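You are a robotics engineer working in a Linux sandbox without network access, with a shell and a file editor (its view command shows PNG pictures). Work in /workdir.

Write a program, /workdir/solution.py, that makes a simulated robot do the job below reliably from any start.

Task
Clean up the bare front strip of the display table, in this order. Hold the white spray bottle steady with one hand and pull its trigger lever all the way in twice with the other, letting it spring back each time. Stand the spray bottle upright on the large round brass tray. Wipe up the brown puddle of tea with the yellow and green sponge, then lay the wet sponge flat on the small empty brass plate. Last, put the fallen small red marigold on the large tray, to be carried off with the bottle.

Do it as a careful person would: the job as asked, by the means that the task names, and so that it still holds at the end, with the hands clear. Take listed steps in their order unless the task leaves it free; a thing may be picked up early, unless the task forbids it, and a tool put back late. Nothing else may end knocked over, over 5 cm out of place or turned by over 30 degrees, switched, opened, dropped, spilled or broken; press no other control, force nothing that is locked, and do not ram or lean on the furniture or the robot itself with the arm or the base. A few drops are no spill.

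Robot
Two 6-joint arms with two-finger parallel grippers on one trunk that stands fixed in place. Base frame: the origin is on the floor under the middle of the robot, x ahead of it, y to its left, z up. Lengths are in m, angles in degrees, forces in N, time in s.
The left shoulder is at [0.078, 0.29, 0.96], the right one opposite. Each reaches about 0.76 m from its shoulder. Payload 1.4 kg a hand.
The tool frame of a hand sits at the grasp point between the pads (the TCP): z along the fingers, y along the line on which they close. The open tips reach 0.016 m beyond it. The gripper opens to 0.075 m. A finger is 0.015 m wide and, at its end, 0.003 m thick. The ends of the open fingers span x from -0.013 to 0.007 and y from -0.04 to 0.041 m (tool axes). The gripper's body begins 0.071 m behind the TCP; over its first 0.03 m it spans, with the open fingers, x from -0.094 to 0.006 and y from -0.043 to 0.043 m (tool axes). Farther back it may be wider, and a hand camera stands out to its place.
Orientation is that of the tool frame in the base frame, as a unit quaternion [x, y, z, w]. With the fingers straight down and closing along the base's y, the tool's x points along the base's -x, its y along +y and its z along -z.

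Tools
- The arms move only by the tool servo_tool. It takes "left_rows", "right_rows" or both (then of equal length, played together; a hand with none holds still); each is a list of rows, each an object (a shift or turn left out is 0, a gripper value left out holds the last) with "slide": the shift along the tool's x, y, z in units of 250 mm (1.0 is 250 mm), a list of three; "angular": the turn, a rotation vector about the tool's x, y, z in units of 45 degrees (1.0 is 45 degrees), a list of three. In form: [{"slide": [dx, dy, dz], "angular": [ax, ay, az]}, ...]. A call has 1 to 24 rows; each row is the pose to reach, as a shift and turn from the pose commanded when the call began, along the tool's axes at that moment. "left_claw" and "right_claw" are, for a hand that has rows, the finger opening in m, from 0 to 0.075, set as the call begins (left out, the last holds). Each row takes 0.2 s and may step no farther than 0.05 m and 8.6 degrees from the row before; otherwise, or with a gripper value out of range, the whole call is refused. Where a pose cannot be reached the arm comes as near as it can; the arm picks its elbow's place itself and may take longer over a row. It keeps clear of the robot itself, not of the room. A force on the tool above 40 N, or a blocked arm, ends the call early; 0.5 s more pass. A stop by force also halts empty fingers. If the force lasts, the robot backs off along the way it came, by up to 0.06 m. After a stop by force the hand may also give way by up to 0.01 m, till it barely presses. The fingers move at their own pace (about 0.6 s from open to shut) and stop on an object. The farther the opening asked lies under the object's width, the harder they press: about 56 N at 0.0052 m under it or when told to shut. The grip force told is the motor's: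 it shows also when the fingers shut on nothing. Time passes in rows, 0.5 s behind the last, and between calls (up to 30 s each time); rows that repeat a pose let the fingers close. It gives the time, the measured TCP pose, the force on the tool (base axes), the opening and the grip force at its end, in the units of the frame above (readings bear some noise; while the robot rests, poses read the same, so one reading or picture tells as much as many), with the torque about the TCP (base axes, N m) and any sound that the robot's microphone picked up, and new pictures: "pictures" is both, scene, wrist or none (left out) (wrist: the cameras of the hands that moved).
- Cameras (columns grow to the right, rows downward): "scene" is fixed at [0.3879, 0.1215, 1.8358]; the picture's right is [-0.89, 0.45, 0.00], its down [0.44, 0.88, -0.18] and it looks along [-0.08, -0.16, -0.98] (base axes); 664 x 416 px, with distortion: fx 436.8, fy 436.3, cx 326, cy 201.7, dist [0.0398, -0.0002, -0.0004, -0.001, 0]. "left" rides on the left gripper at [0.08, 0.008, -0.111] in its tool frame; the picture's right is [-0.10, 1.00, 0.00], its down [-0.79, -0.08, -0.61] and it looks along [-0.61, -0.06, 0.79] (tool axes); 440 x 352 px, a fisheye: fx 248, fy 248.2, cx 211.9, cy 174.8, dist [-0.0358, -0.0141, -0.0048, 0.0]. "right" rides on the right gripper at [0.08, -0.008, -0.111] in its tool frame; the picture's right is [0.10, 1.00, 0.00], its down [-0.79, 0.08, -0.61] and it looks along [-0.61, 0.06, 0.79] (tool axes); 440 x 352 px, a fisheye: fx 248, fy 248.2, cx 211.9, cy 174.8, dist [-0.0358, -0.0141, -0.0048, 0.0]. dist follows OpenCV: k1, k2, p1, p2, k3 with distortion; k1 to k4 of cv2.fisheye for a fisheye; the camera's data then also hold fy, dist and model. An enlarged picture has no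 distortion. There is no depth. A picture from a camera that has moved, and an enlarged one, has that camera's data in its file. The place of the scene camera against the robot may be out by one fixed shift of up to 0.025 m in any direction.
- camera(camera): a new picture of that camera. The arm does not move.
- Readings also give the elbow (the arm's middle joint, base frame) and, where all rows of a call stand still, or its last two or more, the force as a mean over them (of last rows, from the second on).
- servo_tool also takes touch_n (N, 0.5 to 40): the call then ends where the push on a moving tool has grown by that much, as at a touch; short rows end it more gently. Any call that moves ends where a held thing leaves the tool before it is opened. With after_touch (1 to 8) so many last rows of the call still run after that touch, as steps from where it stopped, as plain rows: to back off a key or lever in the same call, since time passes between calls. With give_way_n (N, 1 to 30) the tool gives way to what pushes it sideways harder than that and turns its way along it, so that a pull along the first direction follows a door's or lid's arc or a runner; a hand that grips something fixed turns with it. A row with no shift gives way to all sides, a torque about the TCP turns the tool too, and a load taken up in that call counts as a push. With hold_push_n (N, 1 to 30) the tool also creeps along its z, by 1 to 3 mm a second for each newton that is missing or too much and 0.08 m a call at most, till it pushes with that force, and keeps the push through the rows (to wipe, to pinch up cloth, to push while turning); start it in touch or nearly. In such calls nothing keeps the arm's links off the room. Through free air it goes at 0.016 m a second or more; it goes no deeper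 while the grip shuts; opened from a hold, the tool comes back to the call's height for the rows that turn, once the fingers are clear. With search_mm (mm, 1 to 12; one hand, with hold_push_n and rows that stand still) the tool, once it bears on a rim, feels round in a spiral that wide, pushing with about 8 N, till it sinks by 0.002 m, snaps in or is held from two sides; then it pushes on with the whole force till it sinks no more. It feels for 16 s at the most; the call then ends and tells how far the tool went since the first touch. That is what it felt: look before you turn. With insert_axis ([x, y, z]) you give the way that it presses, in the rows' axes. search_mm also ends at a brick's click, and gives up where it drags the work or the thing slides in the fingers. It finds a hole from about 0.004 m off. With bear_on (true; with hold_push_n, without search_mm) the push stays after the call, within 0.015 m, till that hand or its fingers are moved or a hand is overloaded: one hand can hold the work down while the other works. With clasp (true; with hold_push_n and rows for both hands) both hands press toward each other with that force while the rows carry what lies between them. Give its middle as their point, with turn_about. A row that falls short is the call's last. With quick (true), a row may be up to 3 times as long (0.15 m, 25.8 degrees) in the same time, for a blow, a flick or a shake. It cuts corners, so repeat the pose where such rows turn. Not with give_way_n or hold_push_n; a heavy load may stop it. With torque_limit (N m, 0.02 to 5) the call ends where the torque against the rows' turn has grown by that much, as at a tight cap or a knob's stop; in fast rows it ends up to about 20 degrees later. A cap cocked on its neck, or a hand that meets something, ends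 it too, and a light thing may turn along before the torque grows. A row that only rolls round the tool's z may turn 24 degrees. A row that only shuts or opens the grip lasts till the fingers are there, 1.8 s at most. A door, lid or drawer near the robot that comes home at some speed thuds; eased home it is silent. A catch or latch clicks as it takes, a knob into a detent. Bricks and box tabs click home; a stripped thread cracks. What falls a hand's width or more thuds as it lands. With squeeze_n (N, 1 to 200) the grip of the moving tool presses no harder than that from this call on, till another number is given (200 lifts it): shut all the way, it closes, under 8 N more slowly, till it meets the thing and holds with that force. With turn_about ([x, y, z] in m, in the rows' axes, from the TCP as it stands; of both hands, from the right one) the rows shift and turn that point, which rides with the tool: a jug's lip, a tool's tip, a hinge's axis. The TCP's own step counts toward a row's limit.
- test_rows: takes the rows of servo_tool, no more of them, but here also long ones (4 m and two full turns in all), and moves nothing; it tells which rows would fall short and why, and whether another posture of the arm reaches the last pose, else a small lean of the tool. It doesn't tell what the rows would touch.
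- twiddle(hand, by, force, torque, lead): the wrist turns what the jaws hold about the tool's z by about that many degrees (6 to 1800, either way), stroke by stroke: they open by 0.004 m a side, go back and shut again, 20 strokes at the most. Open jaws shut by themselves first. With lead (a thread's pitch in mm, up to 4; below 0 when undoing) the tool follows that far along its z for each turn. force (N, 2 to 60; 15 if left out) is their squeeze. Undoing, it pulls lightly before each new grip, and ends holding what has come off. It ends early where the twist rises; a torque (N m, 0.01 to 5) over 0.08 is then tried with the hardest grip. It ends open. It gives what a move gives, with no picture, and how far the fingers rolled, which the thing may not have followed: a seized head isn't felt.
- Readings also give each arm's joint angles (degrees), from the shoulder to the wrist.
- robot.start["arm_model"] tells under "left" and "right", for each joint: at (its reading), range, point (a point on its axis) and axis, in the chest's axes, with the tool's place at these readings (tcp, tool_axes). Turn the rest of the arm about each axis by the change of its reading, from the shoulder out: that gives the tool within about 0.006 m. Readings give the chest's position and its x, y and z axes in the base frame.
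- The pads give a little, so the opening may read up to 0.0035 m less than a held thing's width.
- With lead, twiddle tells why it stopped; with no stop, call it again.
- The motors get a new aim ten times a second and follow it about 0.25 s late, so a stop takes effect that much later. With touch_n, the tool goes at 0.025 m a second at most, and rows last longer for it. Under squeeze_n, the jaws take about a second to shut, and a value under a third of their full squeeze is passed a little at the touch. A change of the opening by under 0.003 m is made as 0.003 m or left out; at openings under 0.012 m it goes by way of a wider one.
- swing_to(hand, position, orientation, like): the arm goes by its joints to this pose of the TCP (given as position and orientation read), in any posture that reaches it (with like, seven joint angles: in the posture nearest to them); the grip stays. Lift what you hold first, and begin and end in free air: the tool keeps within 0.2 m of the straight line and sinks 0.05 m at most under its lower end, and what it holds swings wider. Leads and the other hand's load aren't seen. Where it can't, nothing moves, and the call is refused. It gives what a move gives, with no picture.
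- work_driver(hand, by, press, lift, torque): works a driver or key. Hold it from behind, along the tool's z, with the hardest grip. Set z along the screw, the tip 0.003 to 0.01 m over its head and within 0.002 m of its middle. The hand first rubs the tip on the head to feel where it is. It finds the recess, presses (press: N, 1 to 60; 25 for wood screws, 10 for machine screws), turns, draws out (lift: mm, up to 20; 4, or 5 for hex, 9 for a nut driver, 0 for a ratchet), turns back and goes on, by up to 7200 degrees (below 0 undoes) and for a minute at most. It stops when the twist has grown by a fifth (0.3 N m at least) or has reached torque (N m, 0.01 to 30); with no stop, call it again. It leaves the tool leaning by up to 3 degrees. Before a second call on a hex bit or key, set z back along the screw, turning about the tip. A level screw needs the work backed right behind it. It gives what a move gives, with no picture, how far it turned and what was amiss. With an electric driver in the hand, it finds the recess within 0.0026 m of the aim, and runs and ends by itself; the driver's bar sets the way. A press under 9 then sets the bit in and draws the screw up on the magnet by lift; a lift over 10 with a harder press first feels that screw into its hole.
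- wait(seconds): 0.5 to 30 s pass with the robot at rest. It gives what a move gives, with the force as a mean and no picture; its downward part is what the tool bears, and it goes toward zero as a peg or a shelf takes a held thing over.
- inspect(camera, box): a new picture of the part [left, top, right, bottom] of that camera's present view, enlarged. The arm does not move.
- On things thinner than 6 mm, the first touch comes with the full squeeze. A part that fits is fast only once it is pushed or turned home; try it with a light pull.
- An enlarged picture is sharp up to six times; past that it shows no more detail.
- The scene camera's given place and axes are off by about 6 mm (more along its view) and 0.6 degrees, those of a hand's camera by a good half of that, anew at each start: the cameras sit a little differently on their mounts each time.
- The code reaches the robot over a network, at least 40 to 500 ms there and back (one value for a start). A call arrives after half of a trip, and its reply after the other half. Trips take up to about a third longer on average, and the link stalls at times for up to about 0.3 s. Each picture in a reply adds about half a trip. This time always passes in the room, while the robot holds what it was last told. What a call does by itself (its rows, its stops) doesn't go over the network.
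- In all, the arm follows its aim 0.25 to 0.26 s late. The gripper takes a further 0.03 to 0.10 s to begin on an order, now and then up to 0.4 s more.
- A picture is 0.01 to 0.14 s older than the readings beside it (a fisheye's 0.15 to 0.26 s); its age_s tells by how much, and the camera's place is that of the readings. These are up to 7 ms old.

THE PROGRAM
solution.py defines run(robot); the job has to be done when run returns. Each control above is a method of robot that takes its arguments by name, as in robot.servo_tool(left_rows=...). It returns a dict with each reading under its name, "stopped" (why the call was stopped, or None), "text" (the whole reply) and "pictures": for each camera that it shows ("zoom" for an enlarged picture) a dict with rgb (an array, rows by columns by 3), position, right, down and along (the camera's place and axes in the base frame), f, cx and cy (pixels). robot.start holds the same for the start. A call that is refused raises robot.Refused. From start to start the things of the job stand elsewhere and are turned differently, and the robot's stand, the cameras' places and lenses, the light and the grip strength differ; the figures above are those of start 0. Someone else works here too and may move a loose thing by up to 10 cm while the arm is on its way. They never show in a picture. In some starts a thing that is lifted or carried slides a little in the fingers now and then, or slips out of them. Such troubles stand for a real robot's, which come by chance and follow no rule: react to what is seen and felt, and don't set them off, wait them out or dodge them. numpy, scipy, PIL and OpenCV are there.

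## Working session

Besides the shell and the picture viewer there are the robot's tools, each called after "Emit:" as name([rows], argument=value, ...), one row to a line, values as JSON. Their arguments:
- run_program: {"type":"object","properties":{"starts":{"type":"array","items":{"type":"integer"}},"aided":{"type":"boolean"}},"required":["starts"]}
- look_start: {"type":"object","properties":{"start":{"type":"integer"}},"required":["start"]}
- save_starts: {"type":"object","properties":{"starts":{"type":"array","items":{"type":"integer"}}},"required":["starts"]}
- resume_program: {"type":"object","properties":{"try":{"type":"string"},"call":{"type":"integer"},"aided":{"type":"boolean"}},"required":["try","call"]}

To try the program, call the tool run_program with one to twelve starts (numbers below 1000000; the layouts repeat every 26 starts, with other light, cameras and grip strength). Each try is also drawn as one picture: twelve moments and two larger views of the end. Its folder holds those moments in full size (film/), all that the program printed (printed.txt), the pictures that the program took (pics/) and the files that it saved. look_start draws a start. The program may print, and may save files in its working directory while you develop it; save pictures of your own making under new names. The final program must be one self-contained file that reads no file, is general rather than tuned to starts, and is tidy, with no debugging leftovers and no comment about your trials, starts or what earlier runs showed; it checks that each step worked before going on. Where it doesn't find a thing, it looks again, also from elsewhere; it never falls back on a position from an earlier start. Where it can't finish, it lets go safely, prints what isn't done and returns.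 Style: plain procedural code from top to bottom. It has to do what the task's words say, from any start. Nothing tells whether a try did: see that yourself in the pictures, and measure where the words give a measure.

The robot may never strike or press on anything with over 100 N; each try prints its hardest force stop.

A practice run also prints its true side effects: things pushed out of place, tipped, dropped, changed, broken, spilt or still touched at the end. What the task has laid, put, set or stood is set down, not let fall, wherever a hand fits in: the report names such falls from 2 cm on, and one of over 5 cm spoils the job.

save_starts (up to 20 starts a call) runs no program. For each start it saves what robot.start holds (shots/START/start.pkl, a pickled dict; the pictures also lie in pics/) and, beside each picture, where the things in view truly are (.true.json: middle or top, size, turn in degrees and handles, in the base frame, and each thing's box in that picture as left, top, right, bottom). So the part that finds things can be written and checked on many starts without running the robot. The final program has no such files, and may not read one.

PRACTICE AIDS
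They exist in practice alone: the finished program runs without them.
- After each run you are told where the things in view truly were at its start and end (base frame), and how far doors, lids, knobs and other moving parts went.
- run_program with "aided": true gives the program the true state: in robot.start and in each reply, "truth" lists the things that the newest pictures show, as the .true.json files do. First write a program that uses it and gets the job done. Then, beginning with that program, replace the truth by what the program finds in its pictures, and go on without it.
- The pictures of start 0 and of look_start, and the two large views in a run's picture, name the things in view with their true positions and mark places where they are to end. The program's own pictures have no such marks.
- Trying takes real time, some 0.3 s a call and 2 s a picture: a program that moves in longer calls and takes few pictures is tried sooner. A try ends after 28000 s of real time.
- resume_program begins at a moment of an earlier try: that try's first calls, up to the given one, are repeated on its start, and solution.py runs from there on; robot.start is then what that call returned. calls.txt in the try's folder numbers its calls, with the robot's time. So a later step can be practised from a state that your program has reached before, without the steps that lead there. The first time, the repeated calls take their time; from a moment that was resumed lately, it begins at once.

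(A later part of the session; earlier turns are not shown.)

```bash
cd /workdir; ls runs; cat dev/e5.py; cat runs/009_start1/log.txt | cut -c1-230; cat dev/kin.py; nproc
```

```text
002_start1
004_start0
005_start14
006_start1
006_start6
007_start0
007_start10
007_start15
007_start17
007_start21
007_start7
007_start9
008_start0
008_start1
009_start0
009_start1
010_start1
011_start1
012_start0

import pickle
np.set_printoptions(precision=1, suppress=True, linewidth=220)
def rep(tag,h='left'):
    p,R=tool(h);q=inverse(h,*aim[h])[0];qm=inverse(h,p,R)[0]
    print(file=LOG,*[tag,'pos',p*1000,'sag',(p-aim[h][0])*1000,'rot',turn_of(aim[h][1].T@R),'pitch %.1f'%-np.degrees(np.arcsin(R[2,2])),'dq',qm-q,'F',now.get(h+'_mean force'),now[h+'_moment'],now['stopped']],flush=True)
LOG=open('log.txt','w')
def run(robot):
    now.update(pickle.load(open('/workdir/shots/1/start.pkl','rb')) if 0 else ARM)
    now.update(robot.start);h='left'
    p,R=tool(h);aim[h]=(p-np.array([2,3,5])/1000,R)
    p0,R0=aim[h]
    def tr():
        r=robot.camera(camera='scene');print('   ',[(t['centre'],t['tilt'],t['yaw'],t['foot_top_z']) for t in r['truth'] if t['name']=='spray bottle'],file=LOG,flush=True)
    def down():
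        command(robot,h,[(p0-0.006*UP,R0)],0.01,1.5);rep('down');tr()
    for ff,z,step,ang in ((0,.10,.015,3),(6,.105,.015,3),(10,.115,.015,3),(10,.115,.045,6),(13,.13,.045,6),(13,.13,.02,6)):
        command(robot,h,[(p0+z*UP,R0@turn([0,-ff,0]))]*3,step,ang);rep(f'up {ff} {z} {step}');tr()
        if not now['stopped']:
            command(robot,h,[(p0+.14*UP,R0@turn([0,-14,0]))]*6,.01,3);rep('  air');tr()
        down()
1 fold_to<park l n14 at [0.1473 0.4891 1.0718] err [-1.4 -1.2  1.8] sag [-1 -1  2] az 64.6 p 60.0 r 0.2 F [1.3, -1.9, -0.8] gap 0.0749 0.0
2 fold_to<park r n11 at [ 0.1503 -0.4925  1.0707] err [ 1.4 -2.4  0.6] sag [ 2 -2  1] az -64.6 p 59.7 r -0.0 F [1.8, -0.4, 1.2] gap 0.0749 0.1
3 look<run camera scene T:spray [0.516, -0.032, 0.885] y122.0 t0 trig -0.0
4 look<survey camera scene T:spray [0.516, -0.032, 0.885] y122.0 t0 trig -0.0
   # survey {sponge={place=[ 0.3853 -0.0469  0.782 ] yaw=159.6 match=0.8524 rot=[0. 0. 0.]} marigold={place=[0.5194 0.0855 0.762 ] yaw=-1.916e-06 match=0.7948 rot=[-0. -0.  0.]} tray={place=[0.4515 0.3826 0.77  ] yaw=-1.168e-06 ma
5 look<find_bottle camera scene T:spray [0.516, -0.032, 0.885] y122.0 t0 trig -0.0
   # bottle {place=[ 0.5187 -0.0315  0.969 ] yaw=302.2 pulled=0 match=(0.7902 0.9768) rot=[-0.  0.  0.]}
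   # plan left -57.76 25
7 fold_to<reach l n21 at [0.4585 0.0618 1.0125] err [4.  1.3 4.5] sag [ 0 -1  5] az -57.1 p 24.7 r 0.1 F [-3.4, 1.3, 0.6] gap 0.0749 0.0
8 look<bottle_near camera left T:spray [0.516, -0.032, 0.885] y122.0 t0 trig -0.0
   # bottle_near left {place=[ 0.522  -0.0476  0.9773] yaw=301.4 pulled=0 match=(0.9439 0.8402) rot=[ 0.4 -1.8  0.4]}
10 settle<take_bottle l n4 at [0.4804 0.0199 1.0128] err [-0.9  2.1 -3.7] sag [-1  1  1] az -58.7 p 24.8 r 0.1 F [-3.0, 2.5, -2.1] gap 0.0749 0.1
11 settle<take_bottle l n1 at [0.4804 0.018  1.0141] err [-0.4  0.5 -2.2] sag [-1  1 -1] az -57.8 p 25.1 r 0.1 F [-3.9, 1.8, -2.0] gap 0.0749 0.1
12 settle<take_bottle l n1 at [0.4808 0.0173 1.0172] err [-0.  -0.2  0.9] sag [-1  1  0] az -57.7 p 24.9 r -0.4 F [-3.6, 2.2, -2.6] gap 0.0749 0.0
13 look<bottle_near camera left T:spray [0.516, -0.032, 0.885] y122.0 t0 trig -0.0
   # bottle_near left {place=[ 0.519  -0.0432  0.9772] yaw=302 pulled=0 match=(0.9532 0.8227) rot=[-0.1 -1.6  0.2]}
15 settle<take_bottle l n6 at [ 0.5243 -0.0494  1.0196] err [1.4 0.8 2.6] sag [0 2 3] az -57.6 p 24.9 r 0.4 F [-8.5, 6.3, -1.4] gap 0.0749 0.1
16 settle<take_bottle l n1 at [ 0.5242 -0.0497  1.0181] err [0.9 0.3 1.9] sag [1 2 5] az -57.7 p 25.0 r -0.1 F [-5.2, 2.7, -0.4] gap 0.0749 0.0
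17 settle<take_bottle l n1 at [ 0.524  -0.0501  1.0182] err [ 0.7 -0.1  2. ] sag [2 2 7] az -57.7 p 24.9 r -0.1 F [0.2, -0.7, 2.9] gap 0.0749 0.2
18 settle<take_bottle l n1 at [ 0.5227 -0.0499  1.0143] err [-0.6  0.1 -1.9] sag [1 2 5] az -57.6 p 25.1 r -0.2 F [3.4, -2.1, 2.2] gap 0.0749 0.0
19 grip<take_bottle l n6 at [ 0.5233 -0.0495  1.014 ] err [ 0.6  0.4 -0.3] sag [2 3 5] az -57.7 p 25.1 r 0.4 F [-0.3, 1.6, 0.6] gap 0.0238 53.9
20 look<bottle_near camera left T:spray [0.517, -0.032, 0.885] y122.0 t1 trig -0.0
   # bottle_near left {place=[ 0.5176 -0.0394  0.976 ] yaw=-57.52 pulled=0 match=(0.9501 0.7853) rot=[-1.2 -0.9 -0.1]}
22 settle<carry_bottle l n1 at [ 0.5232 -0.048   1.0146] err [  0.1   1.5 -11.4] sag [ 1  4 -6] az -57.6 p 26.0 r 0.2 F [-7.8, 5.2, -4.7] gap 0.0238 54.2
23 settle<carry_bottle l n1 at [ 0.5215 -0.0473  1.015 ] err [ -1.7   2.4 -11. ] sag [  0   6 -17] az -57.7 p 26.8 r -0.2 F [-9.7, 5.8, -6.7] gap 0.0238 53.9
24 settle<carry_bottle l n1 at [ 0.5222 -0.0467  1.0158] err [ -1.3   3.2 -10.1] sag [ -1   9 -28] az -57.4 p 26.8 r -0.4 F [0.2, -0.9, -3.5] gap 0.0238 54.0
25 settle<carry_bottle l n1 at [ 0.5227 -0.0463  1.0159] err [-1.   3.8 -9.9] sag [ -2  12 -38] az -57.1 p 26.8 r -0.7 F [-7.7, 5.1, -7.0] gap 0.0238 54.1
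26 settle<carry_bottle l n1 at [ 0.5204 -0.0486  1.017 ] err [-3.6  1.7 -8.6] sag [ -5  13 -47] az -57.4 p 26.5 r -1.4 F [2.7, -0.2, -5.6] gap 0.0238 54.2
27 settle<carry_bottle l n1 at [ 0.5199 -0.0491  1.0171] err [-4.3  1.1 -8.5] sag [ -8  14 -56] az -57.9 p 26.6 r -1.2 F [0.4, -0.3, -7.4] gap 0.0238 53.4
28 settle<carry_bottle l n4 at [ 0.5199 -0.0571  1.0176] err [-5.8 -8.  -7.7] sag [-13   5 -64] az -47.3 p 26.2 r 0.8 F [-1.0, 1.8, -6.7] gap 0.0238 54.4
29 settle<carry_bottle l n1 at [ 0.5236 -0.0505  1.0188] err [-2.4 -1.2 -7.2] sag [-14   3 -71] az -44.9 p 26.1 r 0.4 F [8.5, -5.6, -5.4] gap 0.0238 54.0
30 settle<carry_bottle l n1 at [ 0.5276 -0.0445  1.019 ] err [ 1.8  4.7 -6.9] sag [-11   7 -78] az -44.3 p 26.0 r -0.0 F [7.2, -4.6, -5.8] gap 0.0238 53.9
31 settle<carry_bottle l n1 at [ 0.5255 -0.0452  1.0198] err [-0.3  4.  -6.1] sag [-10  10 -84] az -44.5 p 25.9 r -0.0 F [11.1, -6.9, -6.1] gap 0.0238 54.1
32 look<carry_bottle camera scene T:spray [0.513, -0.03, 0.886] y136.0 t1 trig -0.0
33 carry_bottle<do_bottle l n13 at [ 0.5251 -0.0467  1.0142] err [ 28.6 -20.7  85.1] sag [1 2 6] az -44.7 p 24.8 r 0.1 F [-1.5, 1.9, 2.4] gap 0.0238 54.4
34 look<carry_bottle camera scene T:spray [0.516, -0.032, 0.885] y136.0 t1 trig -0.0
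35 fold_to<reach r n23 at [ 0.4501 -0.1372  0.9577] err [2.7 0.2 4.3] sag [1 0 2] az 45.2 p -0.4 r -0.3 F [0.0, 1.3, 3.9] gap 0.0749 0.2
36 look<bottle_near camera right T:spray [0.516, -0.032, 0.885] y135.0 t1 trig -0.0
   # bottle_near right {place=[ 0.513  -0.0215  0.9877] yaw=-44.37 pulled=0.009359 match=(0.8959 0.6379) rot=[ 5.3 -5.1  0.8]}
38 settle<pull_trigger r n5 at [ 0.4743 -0.0814  0.9684] err [-3.8 -1.7  1.4] sag [-2 -2  3] az 45.6 p -0.1 r 0.1 F [-5.3, -3.2, 2.0] gap 0.0749 0.1
39 settle<pull_trigger r n1 at [ 0.4784 -0.0795  0.9657] err [ 0.4  0.1 -1.1] sag [-2 -2  2] az 45.5 p -0.0 r 0.3 F [-3.6, -2.2, -0.5] gap 0.0749 0.2
40 look<bottle_near camera right T:spray [0.516, -0.032, 0.885] y135.0 t1 trig -0.0
   # bottle_near right {place=[ 0.5112 -0.021   0.9877] yaw=-46.87 pulled=0.005911 match=(0.9162 0.6371) rot=[ 4.2 -3.2  1. ]}
42 settle<pull_trigger r n2 at [ 0.4937 -0.0619  0.9645] err [ 0.4 -0.1 -2.5] sag [-2 -2  0] az 45.1 p 0.4 r -0.0 F [-3.7, -1.1, 2.0] gap 0.0749 0.0
43 settle<pull_trigger r n1 at [ 0.4943 -0.0612  0.9662] err [ 1.   0.6 -0.5] sag [-1 -1  0] az 45.3 p 0.3 r 0.0 F [-4.2, -1.2, 1.0] gap 0.0749 0.0
44 look<bottle_near camera right T:spray [0.516, -0.032, 0.885] y135.0 t1 trig -0.0
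   # bottle_near right {place=[ 0.5117 -0.0227  0.9874] yaw=-48.13 pulled=0.002331 match=(0.9023 0.5656) rot=[ 3.8 -2.4  1.2]}
46 settle<pull_trigger r n3 at [ 0.516  -0.0422  0.9638] err [-2.2 -3.3 -2.6] sag [-3 -5 -3] az 45.5 p 0.5 r 0.1 F [-4.4, -2.8, 2.3] gap 0.0749 0.1
47 settle<pull_trigger r n1 at [ 0.5178 -0.0398  0.9644] err [-0.3 -1.  -2. ] sag [-3 -5 -5] az 45.6 p 0.5 r 0.0 F [-6.6, -4.8, 0.5] gap 0.0749 0.0
48 settle<pull_trigger r n1 at [ 0.5186 -0.0393  0.9642] err [ 0.4 -0.5 -2.2] sag [-3 -6 -7] az 45.3 p 0.3 r 0.0 F [-4.9, -4.4, 0.6] gap 0.0749 0.0
49 settle<pull_trigger r n1 at [ 0.5186 -0.0392  0.9645] err [ 0.4 -0.4 -1.9] sag [-2 -6 -9] az 45.2 p 0.2 r -0.0 F [-4.8, -4.9, -0.4] gap 0.0749 0.1
50 look<pull_trigger camera right T:spray [0.518, -0.029, 0.885] y136.0 t1 trig -0.0
   # left [ 0.5265 -0.0453  1.0146]
52 grip<pull_trigger r n8 at [ 0.5151 -0.0341  0.9638] err [-3.5  5.1 -0.7] sag [ -6  -1 -10] az 45.9 p 0.4 r 1.1 F [-3.7, -4.1, -0.9] gap 0.0525 53.6 | heard: click
53 look<pull_trigger camera right T:spray [0.519, -0.029, 0.885] y136.0 t0 trig 20.0
55 grip<pull_trigger r n5 at [ 0.5211 -0.041   0.9646] err [ 6.  -6.9  0.8] sag [ 0 -8 -9] az 44.5 p 0.4 r 0.5 F [-1.9, -3.6, -0.9] gap 0.0749 0.0
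56 look<pull_trigger camera right T:spray [0.519, -0.029, 0.885] y136.0 t0 trig -0.0
   # left [ 0.5274 -0.0448  1.0143]
58 grip<pull_trigger r n8 at [ 0.5158 -0.0335  0.9643] err [-5.3  7.5 -0.3] sag [ -5  -1 -10] az 46.0 p 0.5 r 1.0 F [-2.4, -1.7, 1.1] gap 0.0525 53.8 | heard: click
59 look<pull_trigger camera right T:spray [0.52, -0.029, 0.885] y136.0 t0 trig 20.0
61 grip<pull_trigger r n5 at [ 0.5214 -0.0406  0.9645] err [ 5.6 -7.1  0.2] sag [ 1 -8 -9] az 44.2 p 0.3 r 0.5 F [-2.4, -3.3, 0.1] gap 0.0749 0.1
62 pull_trigger<do_bottle r n5 at [ 0.4528 -0.1028  0.9698] err [2.8 7.8 2.5] sag [ 2  1 -4] az 45.2 p -0.8 r -0.2 F [3.9, 1.9, -1.7] gap 0.0749 0.1
63 fold_to<park r n22 at [ 0.1508 -0.4916  1.0711] err [-0.9 -3.2  0.6] sag [ 2 -1  1] az -64.9 p 59.7 r -0.2 F [0.7, 2.0, -2.7] gap 0.0749 0.1
64 settle<carry_bottle l n3 at [ 0.5145 -0.0424  1.016 ] err [ -9.6   6.  -38. ] sag [ -7   9 -32] az -44.8 p 30.9 r -0.6 F [-9.5, 6.8, -7.6] gap 0.0238 53.2
65 settle<carry_bottle l n3 at [ 0.5196 -0.0457  1.0222] err [ -7.6   5.1 -30.6] sag [-12  12 -64] az -44.9 p 30.7 r -1.4 F [2.6, -2.3, -6.9] gap 0.0238 54.2
66 settle<carry_bottle l n3 at [ 0.5201 -0.0458  1.0151] err [ -9.3   6.2 -37.2] sag [ -17   15 -102] az -44.7 p 31.2 r -1.0 F [-1.7, 1.7, -0.7] gap 0.0238 54.6 STOP stopped in row 3 (left hand): the arm was blocked; the commanded
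67 grip<let_go l n5 at [ 0.5261 -0.0499  1.0245] err [ 6.  -4.1  9.4] sag [ 6 -4  9] az -44.7 p 28.6 r -0.5 F [1.8, -2.1, 0.0] gap 0.0749 0.1 | stops so far: 1
68 let_go<do_bottle l n6 at [0.4632 0.013  1.0841] err [ 1.4 -0.6  5.9] sag [ 5 -3 11] az -44.7 p 27.5 r -0.8 F [-2.3, 0.5, -1.6] gap 0.0749 0.1 | stops so far: 1
69 fold_to<park l n22 at [0.1533 0.4897 1.0529] err [-1.5  3.6  6.3] sag [  5  -1 -17] az 64.6 p 60.0 r -3.2 F [0.8, -2.3, -1.1] gap 0.0749 0.1 | stops so far: 1
70 look<survey camera scene T:spong [0.38, -0.042, 0.766] yNone tNone
   # survey {sponge={place=[ 0.3857 -0.0468  0.782 ] yaw=159.9 match=0.8534 rot=[ 0. -0.  0.]} marigold={place=[0.5192 0.0854 0.762 ] yaw=-3.847e-06 match=0.7977 rot=[-0. -0. -0.]} tray={place=[0.4515 0.3826 0.77  ] yaw=1.724e-06 
71 look<do_sponge camera scene T:spong [0.38, -0.042, 0.766] yNone tNone
73 fold_to<reach r n24 at [ 0.3823 -0.0441  0.906 ] err [-0.2  1.1  7.4] sag [ 1 -1  5] az -19.6 p 69.6 r 0.3 F [0.8, 0.8, 2.8] gap 0.0749 0.1 | stops so far: 1
74 fold_to<reach r n2 at [ 0.3813 -0.0448  0.8643] err [ 0.7  1.  -1.4] sag [2 0 3] az -19.6 p 69.7 r 0.0 F [0.0, 1.6, 1.5] gap 0.0749 0.1 | stops so far: 1
75 look<take_from_table camera right T:spong [0.38, -0.042, 0.766] yNone tNone
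   # near {place=[ 0.3768 -0.0294  0.7918] yaw=159 match=0.9779 rot=[ 4.   0.9 -0. ]}
76 settle<take_from_table r n4 at [ 0.3798 -0.0304  0.8324] err [ 2.9 -1.   4.7] sag [ 5 -1  8] az -20.9 p 69.6 r 0.8 F [-1.7, -1.6, 2.0] gap 0.0749 0.1 | stops so far: 1
77 settle<take_from_table r n1 at [ 0.3763 -0.0305  0.8259] err [-0.6 -1.2 -1.8] sag [ 5 -3  6] az -21.2 p 70.3 r -0.1 F [-2.1, -2.0, 2.2] gap 0.0749 0.1 | stops so far: 1
78 settle<take_from_table r n1 at [ 0.375  -0.0305  0.8262] err [-1.8 -1.1 -1.6] sag [ 3 -4  5] az -21.2 p 70.1 r -0.5 F [1.0, -1.3, 1.7] gap 0.0749 0.1 | stops so far: 1
79 settle<take_from_table r n1 at [ 0.3759 -0.0309  0.8265] err [-0.9 -1.5 -1.3] sag [ 2 -5  3] az -21.3 p 70.1 r -0.5 F [1.1, 1.8, 0.8] gap 0.0749 0.0 | stops so far: 1
80 look<take_from_table camera right T:spong [0.38, -0.042, 0.766] yNone tNone
   # near {place=[ 0.3742 -0.0272  0.7904] yaw=159.2 match=0.9584 rot=[4.1 1.1 0. ]}
81 settle<take_from_table r n5 at [ 0.3764 -0.0266  0.7859] err [ 2.2  0.8 -0.5] sag [ 4 -5  3] az -21.0 p 69.8 r -0.0 F [-2.3, -1.3, 1.8] gap 0.0749 0.1 | stops so far: 1
82 settle<take_from_table r n1 at [ 0.3748 -0.0271  0.7848] err [ 0.7  0.1 -1.6] sag [ 5 -5  1] az -20.9 p 69.9 r -0.2 F [0.9, 0.5, 0.1] gap 0.0749 0.0 | stops so far: 1
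83 look<take_from_table camera right T:spong [0.38, -0.042, 0.766] yNone tNone
84 grip<take_from_table r n10 at [ 0.3713 -0.03    0.7833] err [-3.5 -2.9 -1.5] sag [ 1 -7  0] az -20.4 p 70.2 r -0.9 F [-0.1, 1.6, 0.9] gap 0.0259 15.6 | stops so far: 1
85 look<take_from_table camera right T:spong [0.378, -0.045, 0.767] yNone tNone
86 settle<do_sponge r n3 at [ 0.3702 -0.0304  0.8047] err [-1.2 -1.  -8.6] sag [ 0 -8 -9] az -20.9 p 70.2 r -0.2 F [2.9, 2.7, -3.2] gap 0.0245 15.3 | stops so far: 1
87 settle<do_sponge r n1 at [ 0.3719 -0.0306  0.8127] err [ 0.5 -0.8 -0.6] sag [ 1 -8 -9] az -21.1 p 70.1 r -0.0 F [-2.4, -2.6, -1.5] gap 0.0241 16.2 | stops so far: 1
88 settle<do_sponge r n12 at [0.4041 0.0447 0.8185] err [ 3.7  3.9 12.1] sag [ 5 -5  1] az 46.2 p 70.0 r 0.9 F [-0.8, -1.2, 0.0] gap 0.0234 16.4 | stops so far: 1
89 settle<do_sponge r n1 at [0.3975 0.0409 0.8042] err [-2.8 -0.  -4.1] sag [ 2 -5 -3] az 47.2 p 70.5 r 0.3 F [-3.4, -5.1, -0.8] gap 0.0234 16.4 | stops so far: 1
90 do_sponge<run r n3 at [0.4037 0.0425 0.7882] err [ 1.8  6.6 18.3] sag [ 3  2 15] az 46.8 p 68.8 r -0.1 F [-2.3, -0.9, 4.8] gap 0.0234 16.9 | stops so far: 1
91 do_sponge<run r n6 at [0.371  0.0769 0.7883] err [ 18.4 -13.5   0.3] sag [ 22 -12  15] az 45.4 p 67.7 r -3.3 F [1.7, -2.5, 4.3] gap 0.0234 17.0 | stops so far: 1
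92 do_sponge<run r n5 at [0.3941 0.1126 0.7884] err [-18.9  -7.1  -2. ] sag [  3 -20  15] az 46.0 p 71.6 r -2.8 F [-7.6, -10.4, 6.4] gap 0.0234 17.1 | stops so far: 1
93 do_sponge<run r n6 at [0.428  0.0918 0.7874] err [-16.4  27.8  -4.4] sag [-14   7  14] az 48.0 p 70.2 r 2.4 F [-10.8, -7.8, 4.7] gap 0.0234 17.0 | stops so far: 1
94 look<do_sponge camera right T:spong [0.433, 0.085, 0.768] yNone tNone
95 settle<do_sponge r n3 at [0.4396 0.0806 0.7969] err [ 10.6 -10.5 -20.5] sag [-2 -4 -6] az 45.9 p 70.5 r -2.5 F [-3.7, -3.9, -2.2] gap 0.0234 16.2 | stops so far: 1
96 settle<do_sponge r n2 at [0.4328 0.088  0.8123] err [ 4.7 -4.  -5.1] sag [  3  -8 -11] az 45.8 p 70.4 r -0.3 F [8.3, 7.3, -1.1] gap 0.0234 16.3 | stops so far: 1
97 settle<do_sponge r n1 at [0.4272 0.0904 0.816 ] err [-0.9 -1.5 -1.4] sag [  2  -9 -13] az 46.6 p 70.2 r -0.1 F [-4.6, -5.8, -1.2] gap 0.0234 16.3 | stops so far: 1
98 settle<do_sponge r n12 at [ 0.4674 -0.1894  0.825 ] err [-3.4  8.1 -0.4] sag [-2 -1 -6] az 11.5 p 69.3 r -0.0 F [0.1, 0.2, -1.2] gap 0.0234 16.6 | stops so far: 1
99 settle<do_sponge r n1 at [ 0.4723 -0.1991  0.8252] err [ 1.  -1.5  6.8] sag [-1 -3  1] az 10.6 p 69.0 r 0.1 F [-3.9, -1.0, -0.4] gap 0.0234 15.9 | stops so far: 1
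100 settle<do_sponge r n1 at [ 0.4723 -0.1973  0.8184] err [0.9 0.3 0.1] sag [ 0 -2  1] az 11.2 p 70.0 r -0.1 F [-4.8, -0.8, 0.2] gap 0.0234 16.3 | stops so far: 1
101 look<do_sponge camera scene T:spong [0.476, -0.203, 0.801] yNone tNone
103 look<do_sponge camera right T:spong [0.476, -0.203, 0.801] yNone tNone
104 settle<do_sponge r n17 at [0.4017 0.0355 0.8072] err [ 1.3 -5.4  1.2] sag [ 1 -8  0] az 45.9 p 70.1 r 0.1 F [-1.3, -2.0, 1.2] gap 0.0234 16.8 | stops so far: 1
105 do_sponge<run r n4 at [0.4044 0.0391 0.7853] err [ 2.4  6.1 22.3] sag [ 4 -2 22] az 46.4 p 69.0 r -0.4 F [-2.4, -1.7, 8.6] gap 0.0238 18.0 | stops so far: 1
106 do_sponge<run r n6 at [0.3814 0.0706 0.785 ] err [ 27.7 -16.8   0.2] sag [ 32 -18  22] az 44.2 p 66.9 r -5.7 F [1.8, -6.2, 7.6] gap 0.0238 17.6 | stops so far: 1
107 do_sponge<run r n5 at [0.3995 0.0996 0.785 ] err [-24.7 -12.9  -2.5] sag [  9 -33  22] az 45.3 p 72.6 r -4.8 F [-6.2, -12.4, 8.5] gap 0.0238 18.3 | stops so far: 1
108 do_sponge<run r n6 at [0.4188 0.0854 0.7827] err [-30.3  34.9  -8.1] sag [-23   1  19] az 47.7 p 72.8 r 2.4 F [-3.4, 0.7, 8.4] gap 0.0238 18.8 | stops so far: 1
109 look<do_sponge camera right T:spong [0.423, 0.076, 0.767] yNone tNone
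110 settle<do_sponge r n3 at [0.429  0.0841 0.7883] err [  8.2  -1.6 -24.3] sag [-13   0  -5] az 46.7 p 69.1 r -0.4 F [3.2, 6.1, 2.7] gap 0.0234 17.2 | stops so far: 1
111 settle<do_sponge r n2 at [0.4278 0.078  0.7995] err [  7.8  -7.3 -13.7] sag [ -4  -8 -18] az 46.0 p 70.0 r -2.0 F [3.8, 3.6, -3.3] gap 0.0234 15.9 | stops so far: 1
112 settle<do_sponge r n2 at [0.4227 0.0845 0.8175] err [ 3.6 -1.2  4.8] sag [  0  -9 -13] az 46.0 p 69.4 r -0.7 F [6.1, 5.2, -2.6] gap 0.0234 16.1 | stops so far: 1
113 settle<do_sponge r n1 at [0.4189 0.0863 0.8182] err [0.1 1.  5.5] sag [ 0 -8 -8] az 46.5 p 69.7 r 0.3 F [-6.6, -7.2, -0.8] gap 0.0234 16.6 | stops so far: 1
114 settle<do_sponge r n12 at [ 0.4711 -0.1932  0.8213] err [ 1.1  4.6 -2.2] sag [ 0 -4 -5] az 11.4 p 69.8 r -0.3 F [0.3, 0.7, -1.5] gap 0.0234 16.5 | stops so far: 1
115 settle<do_sponge r n1 at [ 0.4722 -0.1972  0.8201] err [0.9 0.4 1.7] sag [ 1 -3 -3] az 11.3 p 69.6 r 0.1 F [-2.6, 0.2, -0.5] gap 0.0234 16.3 | stops so far: 1
116 look<do_sponge camera scene T:spong [0.475, -0.201, 0.802] yNone tNone
118 look<do_sponge camera right T:spong [0.476, -0.201, 0.802] yNone tNone
119 do_sponge<run r n5 at [ 0.4765 -0.1984  0.791 ] err [3.5 2.4 8.8] sag [ 4 -1  6] az 11.1 p 68.3 r 0.1 F [-0.9, 1.8, 1.8] gap 0.0234 16.1 | stops so far: 1
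120 grip<let_go r n5 at [ 0.4759 -0.199   0.7897] err [-0.6 -0.6 -1.3] sag [ 4 -2  4] az 11.1 p 68.5 r 0.1 F [-2.3, 0.8, 1.8] gap 0.0749 0.0 | stops so far: 1
121 let_go<do_sponge r n6 at [ 0.4354 -0.2072  0.8807] err [ -3.3  -1.7 -11.6] sag [-1 -3 -8] az 11.3 p 69.9 r 0.1 F [-1.4, -1.6, -1.9] gap 0.0749 0.1 | stops so far: 1
122 look<do_sponge camera right T:spong [0.478, -0.202, 0.77] yNone tNone
123 fold_to<park r n17 at [ 0.154  -0.4926  1.071 ] err [ 2.6 -0.7  1.4] sag [ 5 -2  1] az -64.6 p 59.5 r -0.5 F [2.9, -1.3, 3.8] gap 0.0749 0.2 | stops so far: 1
124 look<survey camera scene T:red m [0.513, 0.09, 0.762] y-176.0 t0
   # survey {sponge={place=[ 0.4838 -0.2091  0.782 ] yaw=12.75 match=0.8218 rot=[0. 0. 0.]} marigold={place=[0.5192 0.0854 0.762 ] yaw=-5.795e-06 match=0.808 rot=[-0. -0. -0.]} tray={place=[0.4514 0.3826 0.77  ] yaw=-1.655e-06 mat
125 fold_to<reach l n24 at [0.5225 0.0785 0.8577] err [ 2.9 -2.8  8.2] sag [ 15 -12  20] az -25.5 p 46.0 r -0.8 F [0.3, 0.5, 3.5] gap 0.0749 0.1 | stops so far: 1
126 fold_to<reach l n1 at [0.5217 0.0786 0.8567] err [-0.8  0.1 -0.4] sag [ 14 -12  19] az -25.5 p 46.1 r -0.8 F [0.5, 1.2, 1.4] gap 0.0749 0.0 | stops so far: 1
127 look<take_from_table camera left T:red m [0.513, 0.09, 0.762] y-176.0 t0
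   # near {place=[0.5149 0.0836 0.7705] yaw=-6.543e-06 match=0.9396 rot=[-0.  0. -0.]}
128 settle<take_from_table l n4 at [0.5161 0.0837 0.8146] err [-1.   1.7 -3.4] sag [ 15 -12  15] az -24.9 p 50.4 r 0.0 F [-4.4, 3.0, 1.1] gap 0.0749 0.0 | stops so far: 1
129 settle<take_from_table l n1 at [0.5166 0.0842 0.8155] err [ 1.9  0.5 -2.9] sag [ 17 -12  13] az -24.7 p 50.3 r -0.0 F [2.1, -0.9, 0.5] gap 0.0749 0.1 | stops so far: 1
130 settle<take_from_table l n1 at [0.5141 0.0844 0.8127] err [-0.7  0.7 -5.7] sag [ 16 -11   7] az -25.0 p 50.5 r -0.1 F [4.0, -1.1, -0.8] gap 0.0749 0.0 | stops so far: 1
131 settle<take_from_table l n1 at [0.5151 0.0841 0.8184] err [ 0.4  0.3 -0.1] sag [ 16 -10   7] az -25.2 p 49.9 r 0.1 F [3.1, -0.2, -0.7] gap 0.0749 0.1 | stops so far: 1
132 look<take_from_table camera left T:red m [0.513, 0.09, 0.762] y-176.0 t0
   # near {place=[0.515  0.0829 0.7705] yaw=-9.893e-06 match=0.9225 rot=[-0. -0.  0.]}
133 settle<take_from_table l n4 at [0.5192 0.0814 0.7895] err [ 2.7 -0.1 10.9] sag [ 21 -12  18] az -25.1 p 48.9 r 0.1 F [-0.6, 0.9, 1.4] gap 0.0749 0.0 | stops so far: 1
134 settle<take_from_table l n2 at [0.5153 0.0827 0.7777] err [-0.3  0.3 -0.5] sag [ 21 -12  17] az -25.3 p 50.1 r 0.1 F [-4.8, 2.7, 2.6] gap 0.0749 0.0 | stops so far: 1
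135 look<take_from_table camera left T:red m [0.513, 0.09, 0.762] y-176.0 t0
136 grip<take_from_table l n10 at [0.5152 0.0827 0.7767] err [-0.1  0.  -1. ] sag [ 21 -12  16] az -25.3 p 50.1 r 0.1 F [-0.1, -0.1, 1.0] gap 0.0245 4.7 | stops so far: 1
137 look<take_from_table camera left T:red m [0.513, 0.09, 0.762] y-178.0 t0
138 settle<do_marigold l n3 at [0.508  0.0852 0.7984] err [ -5.2   1.1 -13.2] sag [14 -9  2] az -25.1 p 51.3 r -0.0 F [4.0, -0.5, -2.9] gap 0.0245 4.6 | stops so far: 1
139 settle<do_marigold l n2 at [0.5141 0.083  0.8107] err [-0.6 -0.1 -1.3] sag [13 -9  1] az -24.9 p 50.4 r -0.1 F [0.0, 0.5, -1.9] gap 0.0245 4.9 | stops so far: 1
140 do_marigold<run l n17 at [0.4143 0.2608 0.8101] err [ 3.4 -5.6  6.8] sag [ 17 -14   0] az 71.5 p 53.8 r -2.3 F [-2.2, 0.6, -0.3] gap 0.0245 4.1 | stops so far: 1
141 settle<do_marigold l n5 at [0.4325 0.3318 0.8134] err [-0.1 -0.5  4.1] sag [ 18 -15   2] az 72.3 p 49.7 r -0.6 F [-5.0, -0.7, 1.2] gap 0.0245 4.3 | stops so far: 1
142 look<do_marigold camera left T:red m [0.432, 0.328, 0.803] y-81.0 t2
143 do_marigold<run l n5 at [0.4469 0.3226 0.7813] err [-4.1  6.5 -1.6] sag [ 15 -10   2] az 71.8 p 50.8 r -2.4 F [-4.1, 1.2, 2.4] gap 0.0245 4.4 | stops so far: 1
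144 grip<let_go l n5 at [0.4476 0.3219 0.7814] err [ 0.7 -0.7  0.1] sag [ 16 -11   2] az 71.7 p 50.7 r -2.7 F [-2.9, 0.8, 1.5] gap 0.0553 0.0 | stops so far: 1
145 let_go<do_marigold l n6 at [0.4199 0.2653 0.8621] err [-0.4 -0.4 -7.3] sag [12 -8 -5] az 71.7 p 51.6 r -2.2 F [-0.2, -0.1, -2.4] gap 0.0553 0.1 | stops so far: 1
146 look<do_marigold camera left T:red m [0.447, 0.321, 0.766] y-81.0 t0
147 fold_to<park l n24 at [0.1577 0.4893 1.0522] err [ 1.6 -1.4  2.9] sag [  9  -1 -18] az 64.4 p 60.0 r -3.2 F [0.5, -0.7, -1.1] gap 0.0553 0.1 | stops so far: 1
148 look<survey camera scene T:red m [0.447, 0.321, 0.766] y-81.0 t0
   # survey {sponge={place=[ 0.484  -0.2089  0.782 ] yaw=12.54 match=0.8243 rot=[ 0.  0. -0.]} marigold={place=[0.453  0.3178 0.762 ] yaw=-7.123e-07 match=0.6097 rot=[0. 0. 0.]} tray={place=[0.4514 0.3828 0.77  ] yaw=1.934e-06 mat
import numpy as np, pickle
from scipy.spatial.transform import Rotation as Rot
from scipy.optimize import least_squares
S=pickle.load(open('/workdir/shots/0/start.pkl','rb'))
AM=S['arm_model']; CH=np.array([0,0,0.96])
IDX=[0,1,3,4,5,6]
def rod(a,t):
    K=np.array([[0,-a[2],a[1]],[a[2],0,-a[0]],[-a[1],a[0],0]]);return np.eye(3)+np.sin(t)*K+(1-np.cos(t))*K@K
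def fk(hand,q,full=False,AM=AM):
    m=AM[hand]; R=np.eye(3); t=np.zeros(3); pts=[];axs=[]
    for k,i in enumerate(IDX):
        a=np.array(m['axis'][i]);a=a/np.linalg.norm(a);p=np.array(m['point'][i])
        pts.append(R@p+t+CH);axs.append(R@a)
        r=rod(a,np.radians(q[k]-m['at'][i]))
        t=t+R@(p-r@p);R=R@r
    P=R@np.array(m['tcp'])+t+CH; M=R@np.array(m['tool_axes']).T
    return (P,M,np.array(pts),np.array(axs)) if full else (P,M)
def lim(hand): return np.array([AM[hand]['range'][i] for i in IDX]).T
def ik(hand,P,M,q0=None,n=60):
    lo,hi=lim(hand)
    q=np.array([AM[hand]['at'][i] for i in IDX]) if q0 is None else np.array(q0,float)
    for it in range(n):
        p,m,pts,axs=fk(hand,q,True)
        e=np.r_[P-p,0.2*Rot.from_matrix(M@m.T).as_rotvec()]
        if np.linalg.norm(e)<2e-4:break
        J=np.vstack([np.cross(axs,p-pts).T,0.2*axs.T])
        d=np.degrees(J.T@np.linalg.solve(J@J.T+1e-4*np.eye(6),e))
        d*=min(1,20/np.abs(d).max())
        q=np.clip(q+d,lo,hi)
    return q,np.linalg.norm(e[:3]),np.degrees(np.linalg.norm(e[3:])/0.2)
def pose(az,pitch,roll=0):
    """fingers point to azimuth az, pitch below horizontal (90 = down); roll 0: camera under/near side"""
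    a,p=np.radians([az,pitch])
    z=np.array([np.cos(a)*np.cos(p),np.sin(a)*np.cos(p),-np.sin(p)]);y=np.array([-np.sin(a),np.cos(a),0]);x=np.cross(y,z)
    return np.c_[x,y,z]@rod(np.array([0,0,1.]),np.radians(roll))
if __name__=='__main__':
    np.set_printoptions(precision=4,suppress=True,linewidth=200)
    for h in ('left','right'):
        for q in ([0,0,90,0,90,0],[0,0,90,88,90,0]):
            P,M,pts,axs=fk(h,q,True);print(h,q,P,'\n',M,'\n',pts,'\n',axs)
    for pitch in (90,75,60,45,30,15,0):
      print('pitch',pitch)
      for z in (0.76,0.85,0.9,0.97,1.01,1.1):
        ok=[]
        for r in np.arange(0.1,0.85,0.02):
            q,e,a=ik('left',np.array([0.06+r,0.3,z]),pose(0,pitch),[0,20,80,0,90,0])
            if e<0.002 and a<1: ok.append(r)
        print('  z',z,(round(min(ok),2),round(max(ok),2)) if ok else None)
2
```

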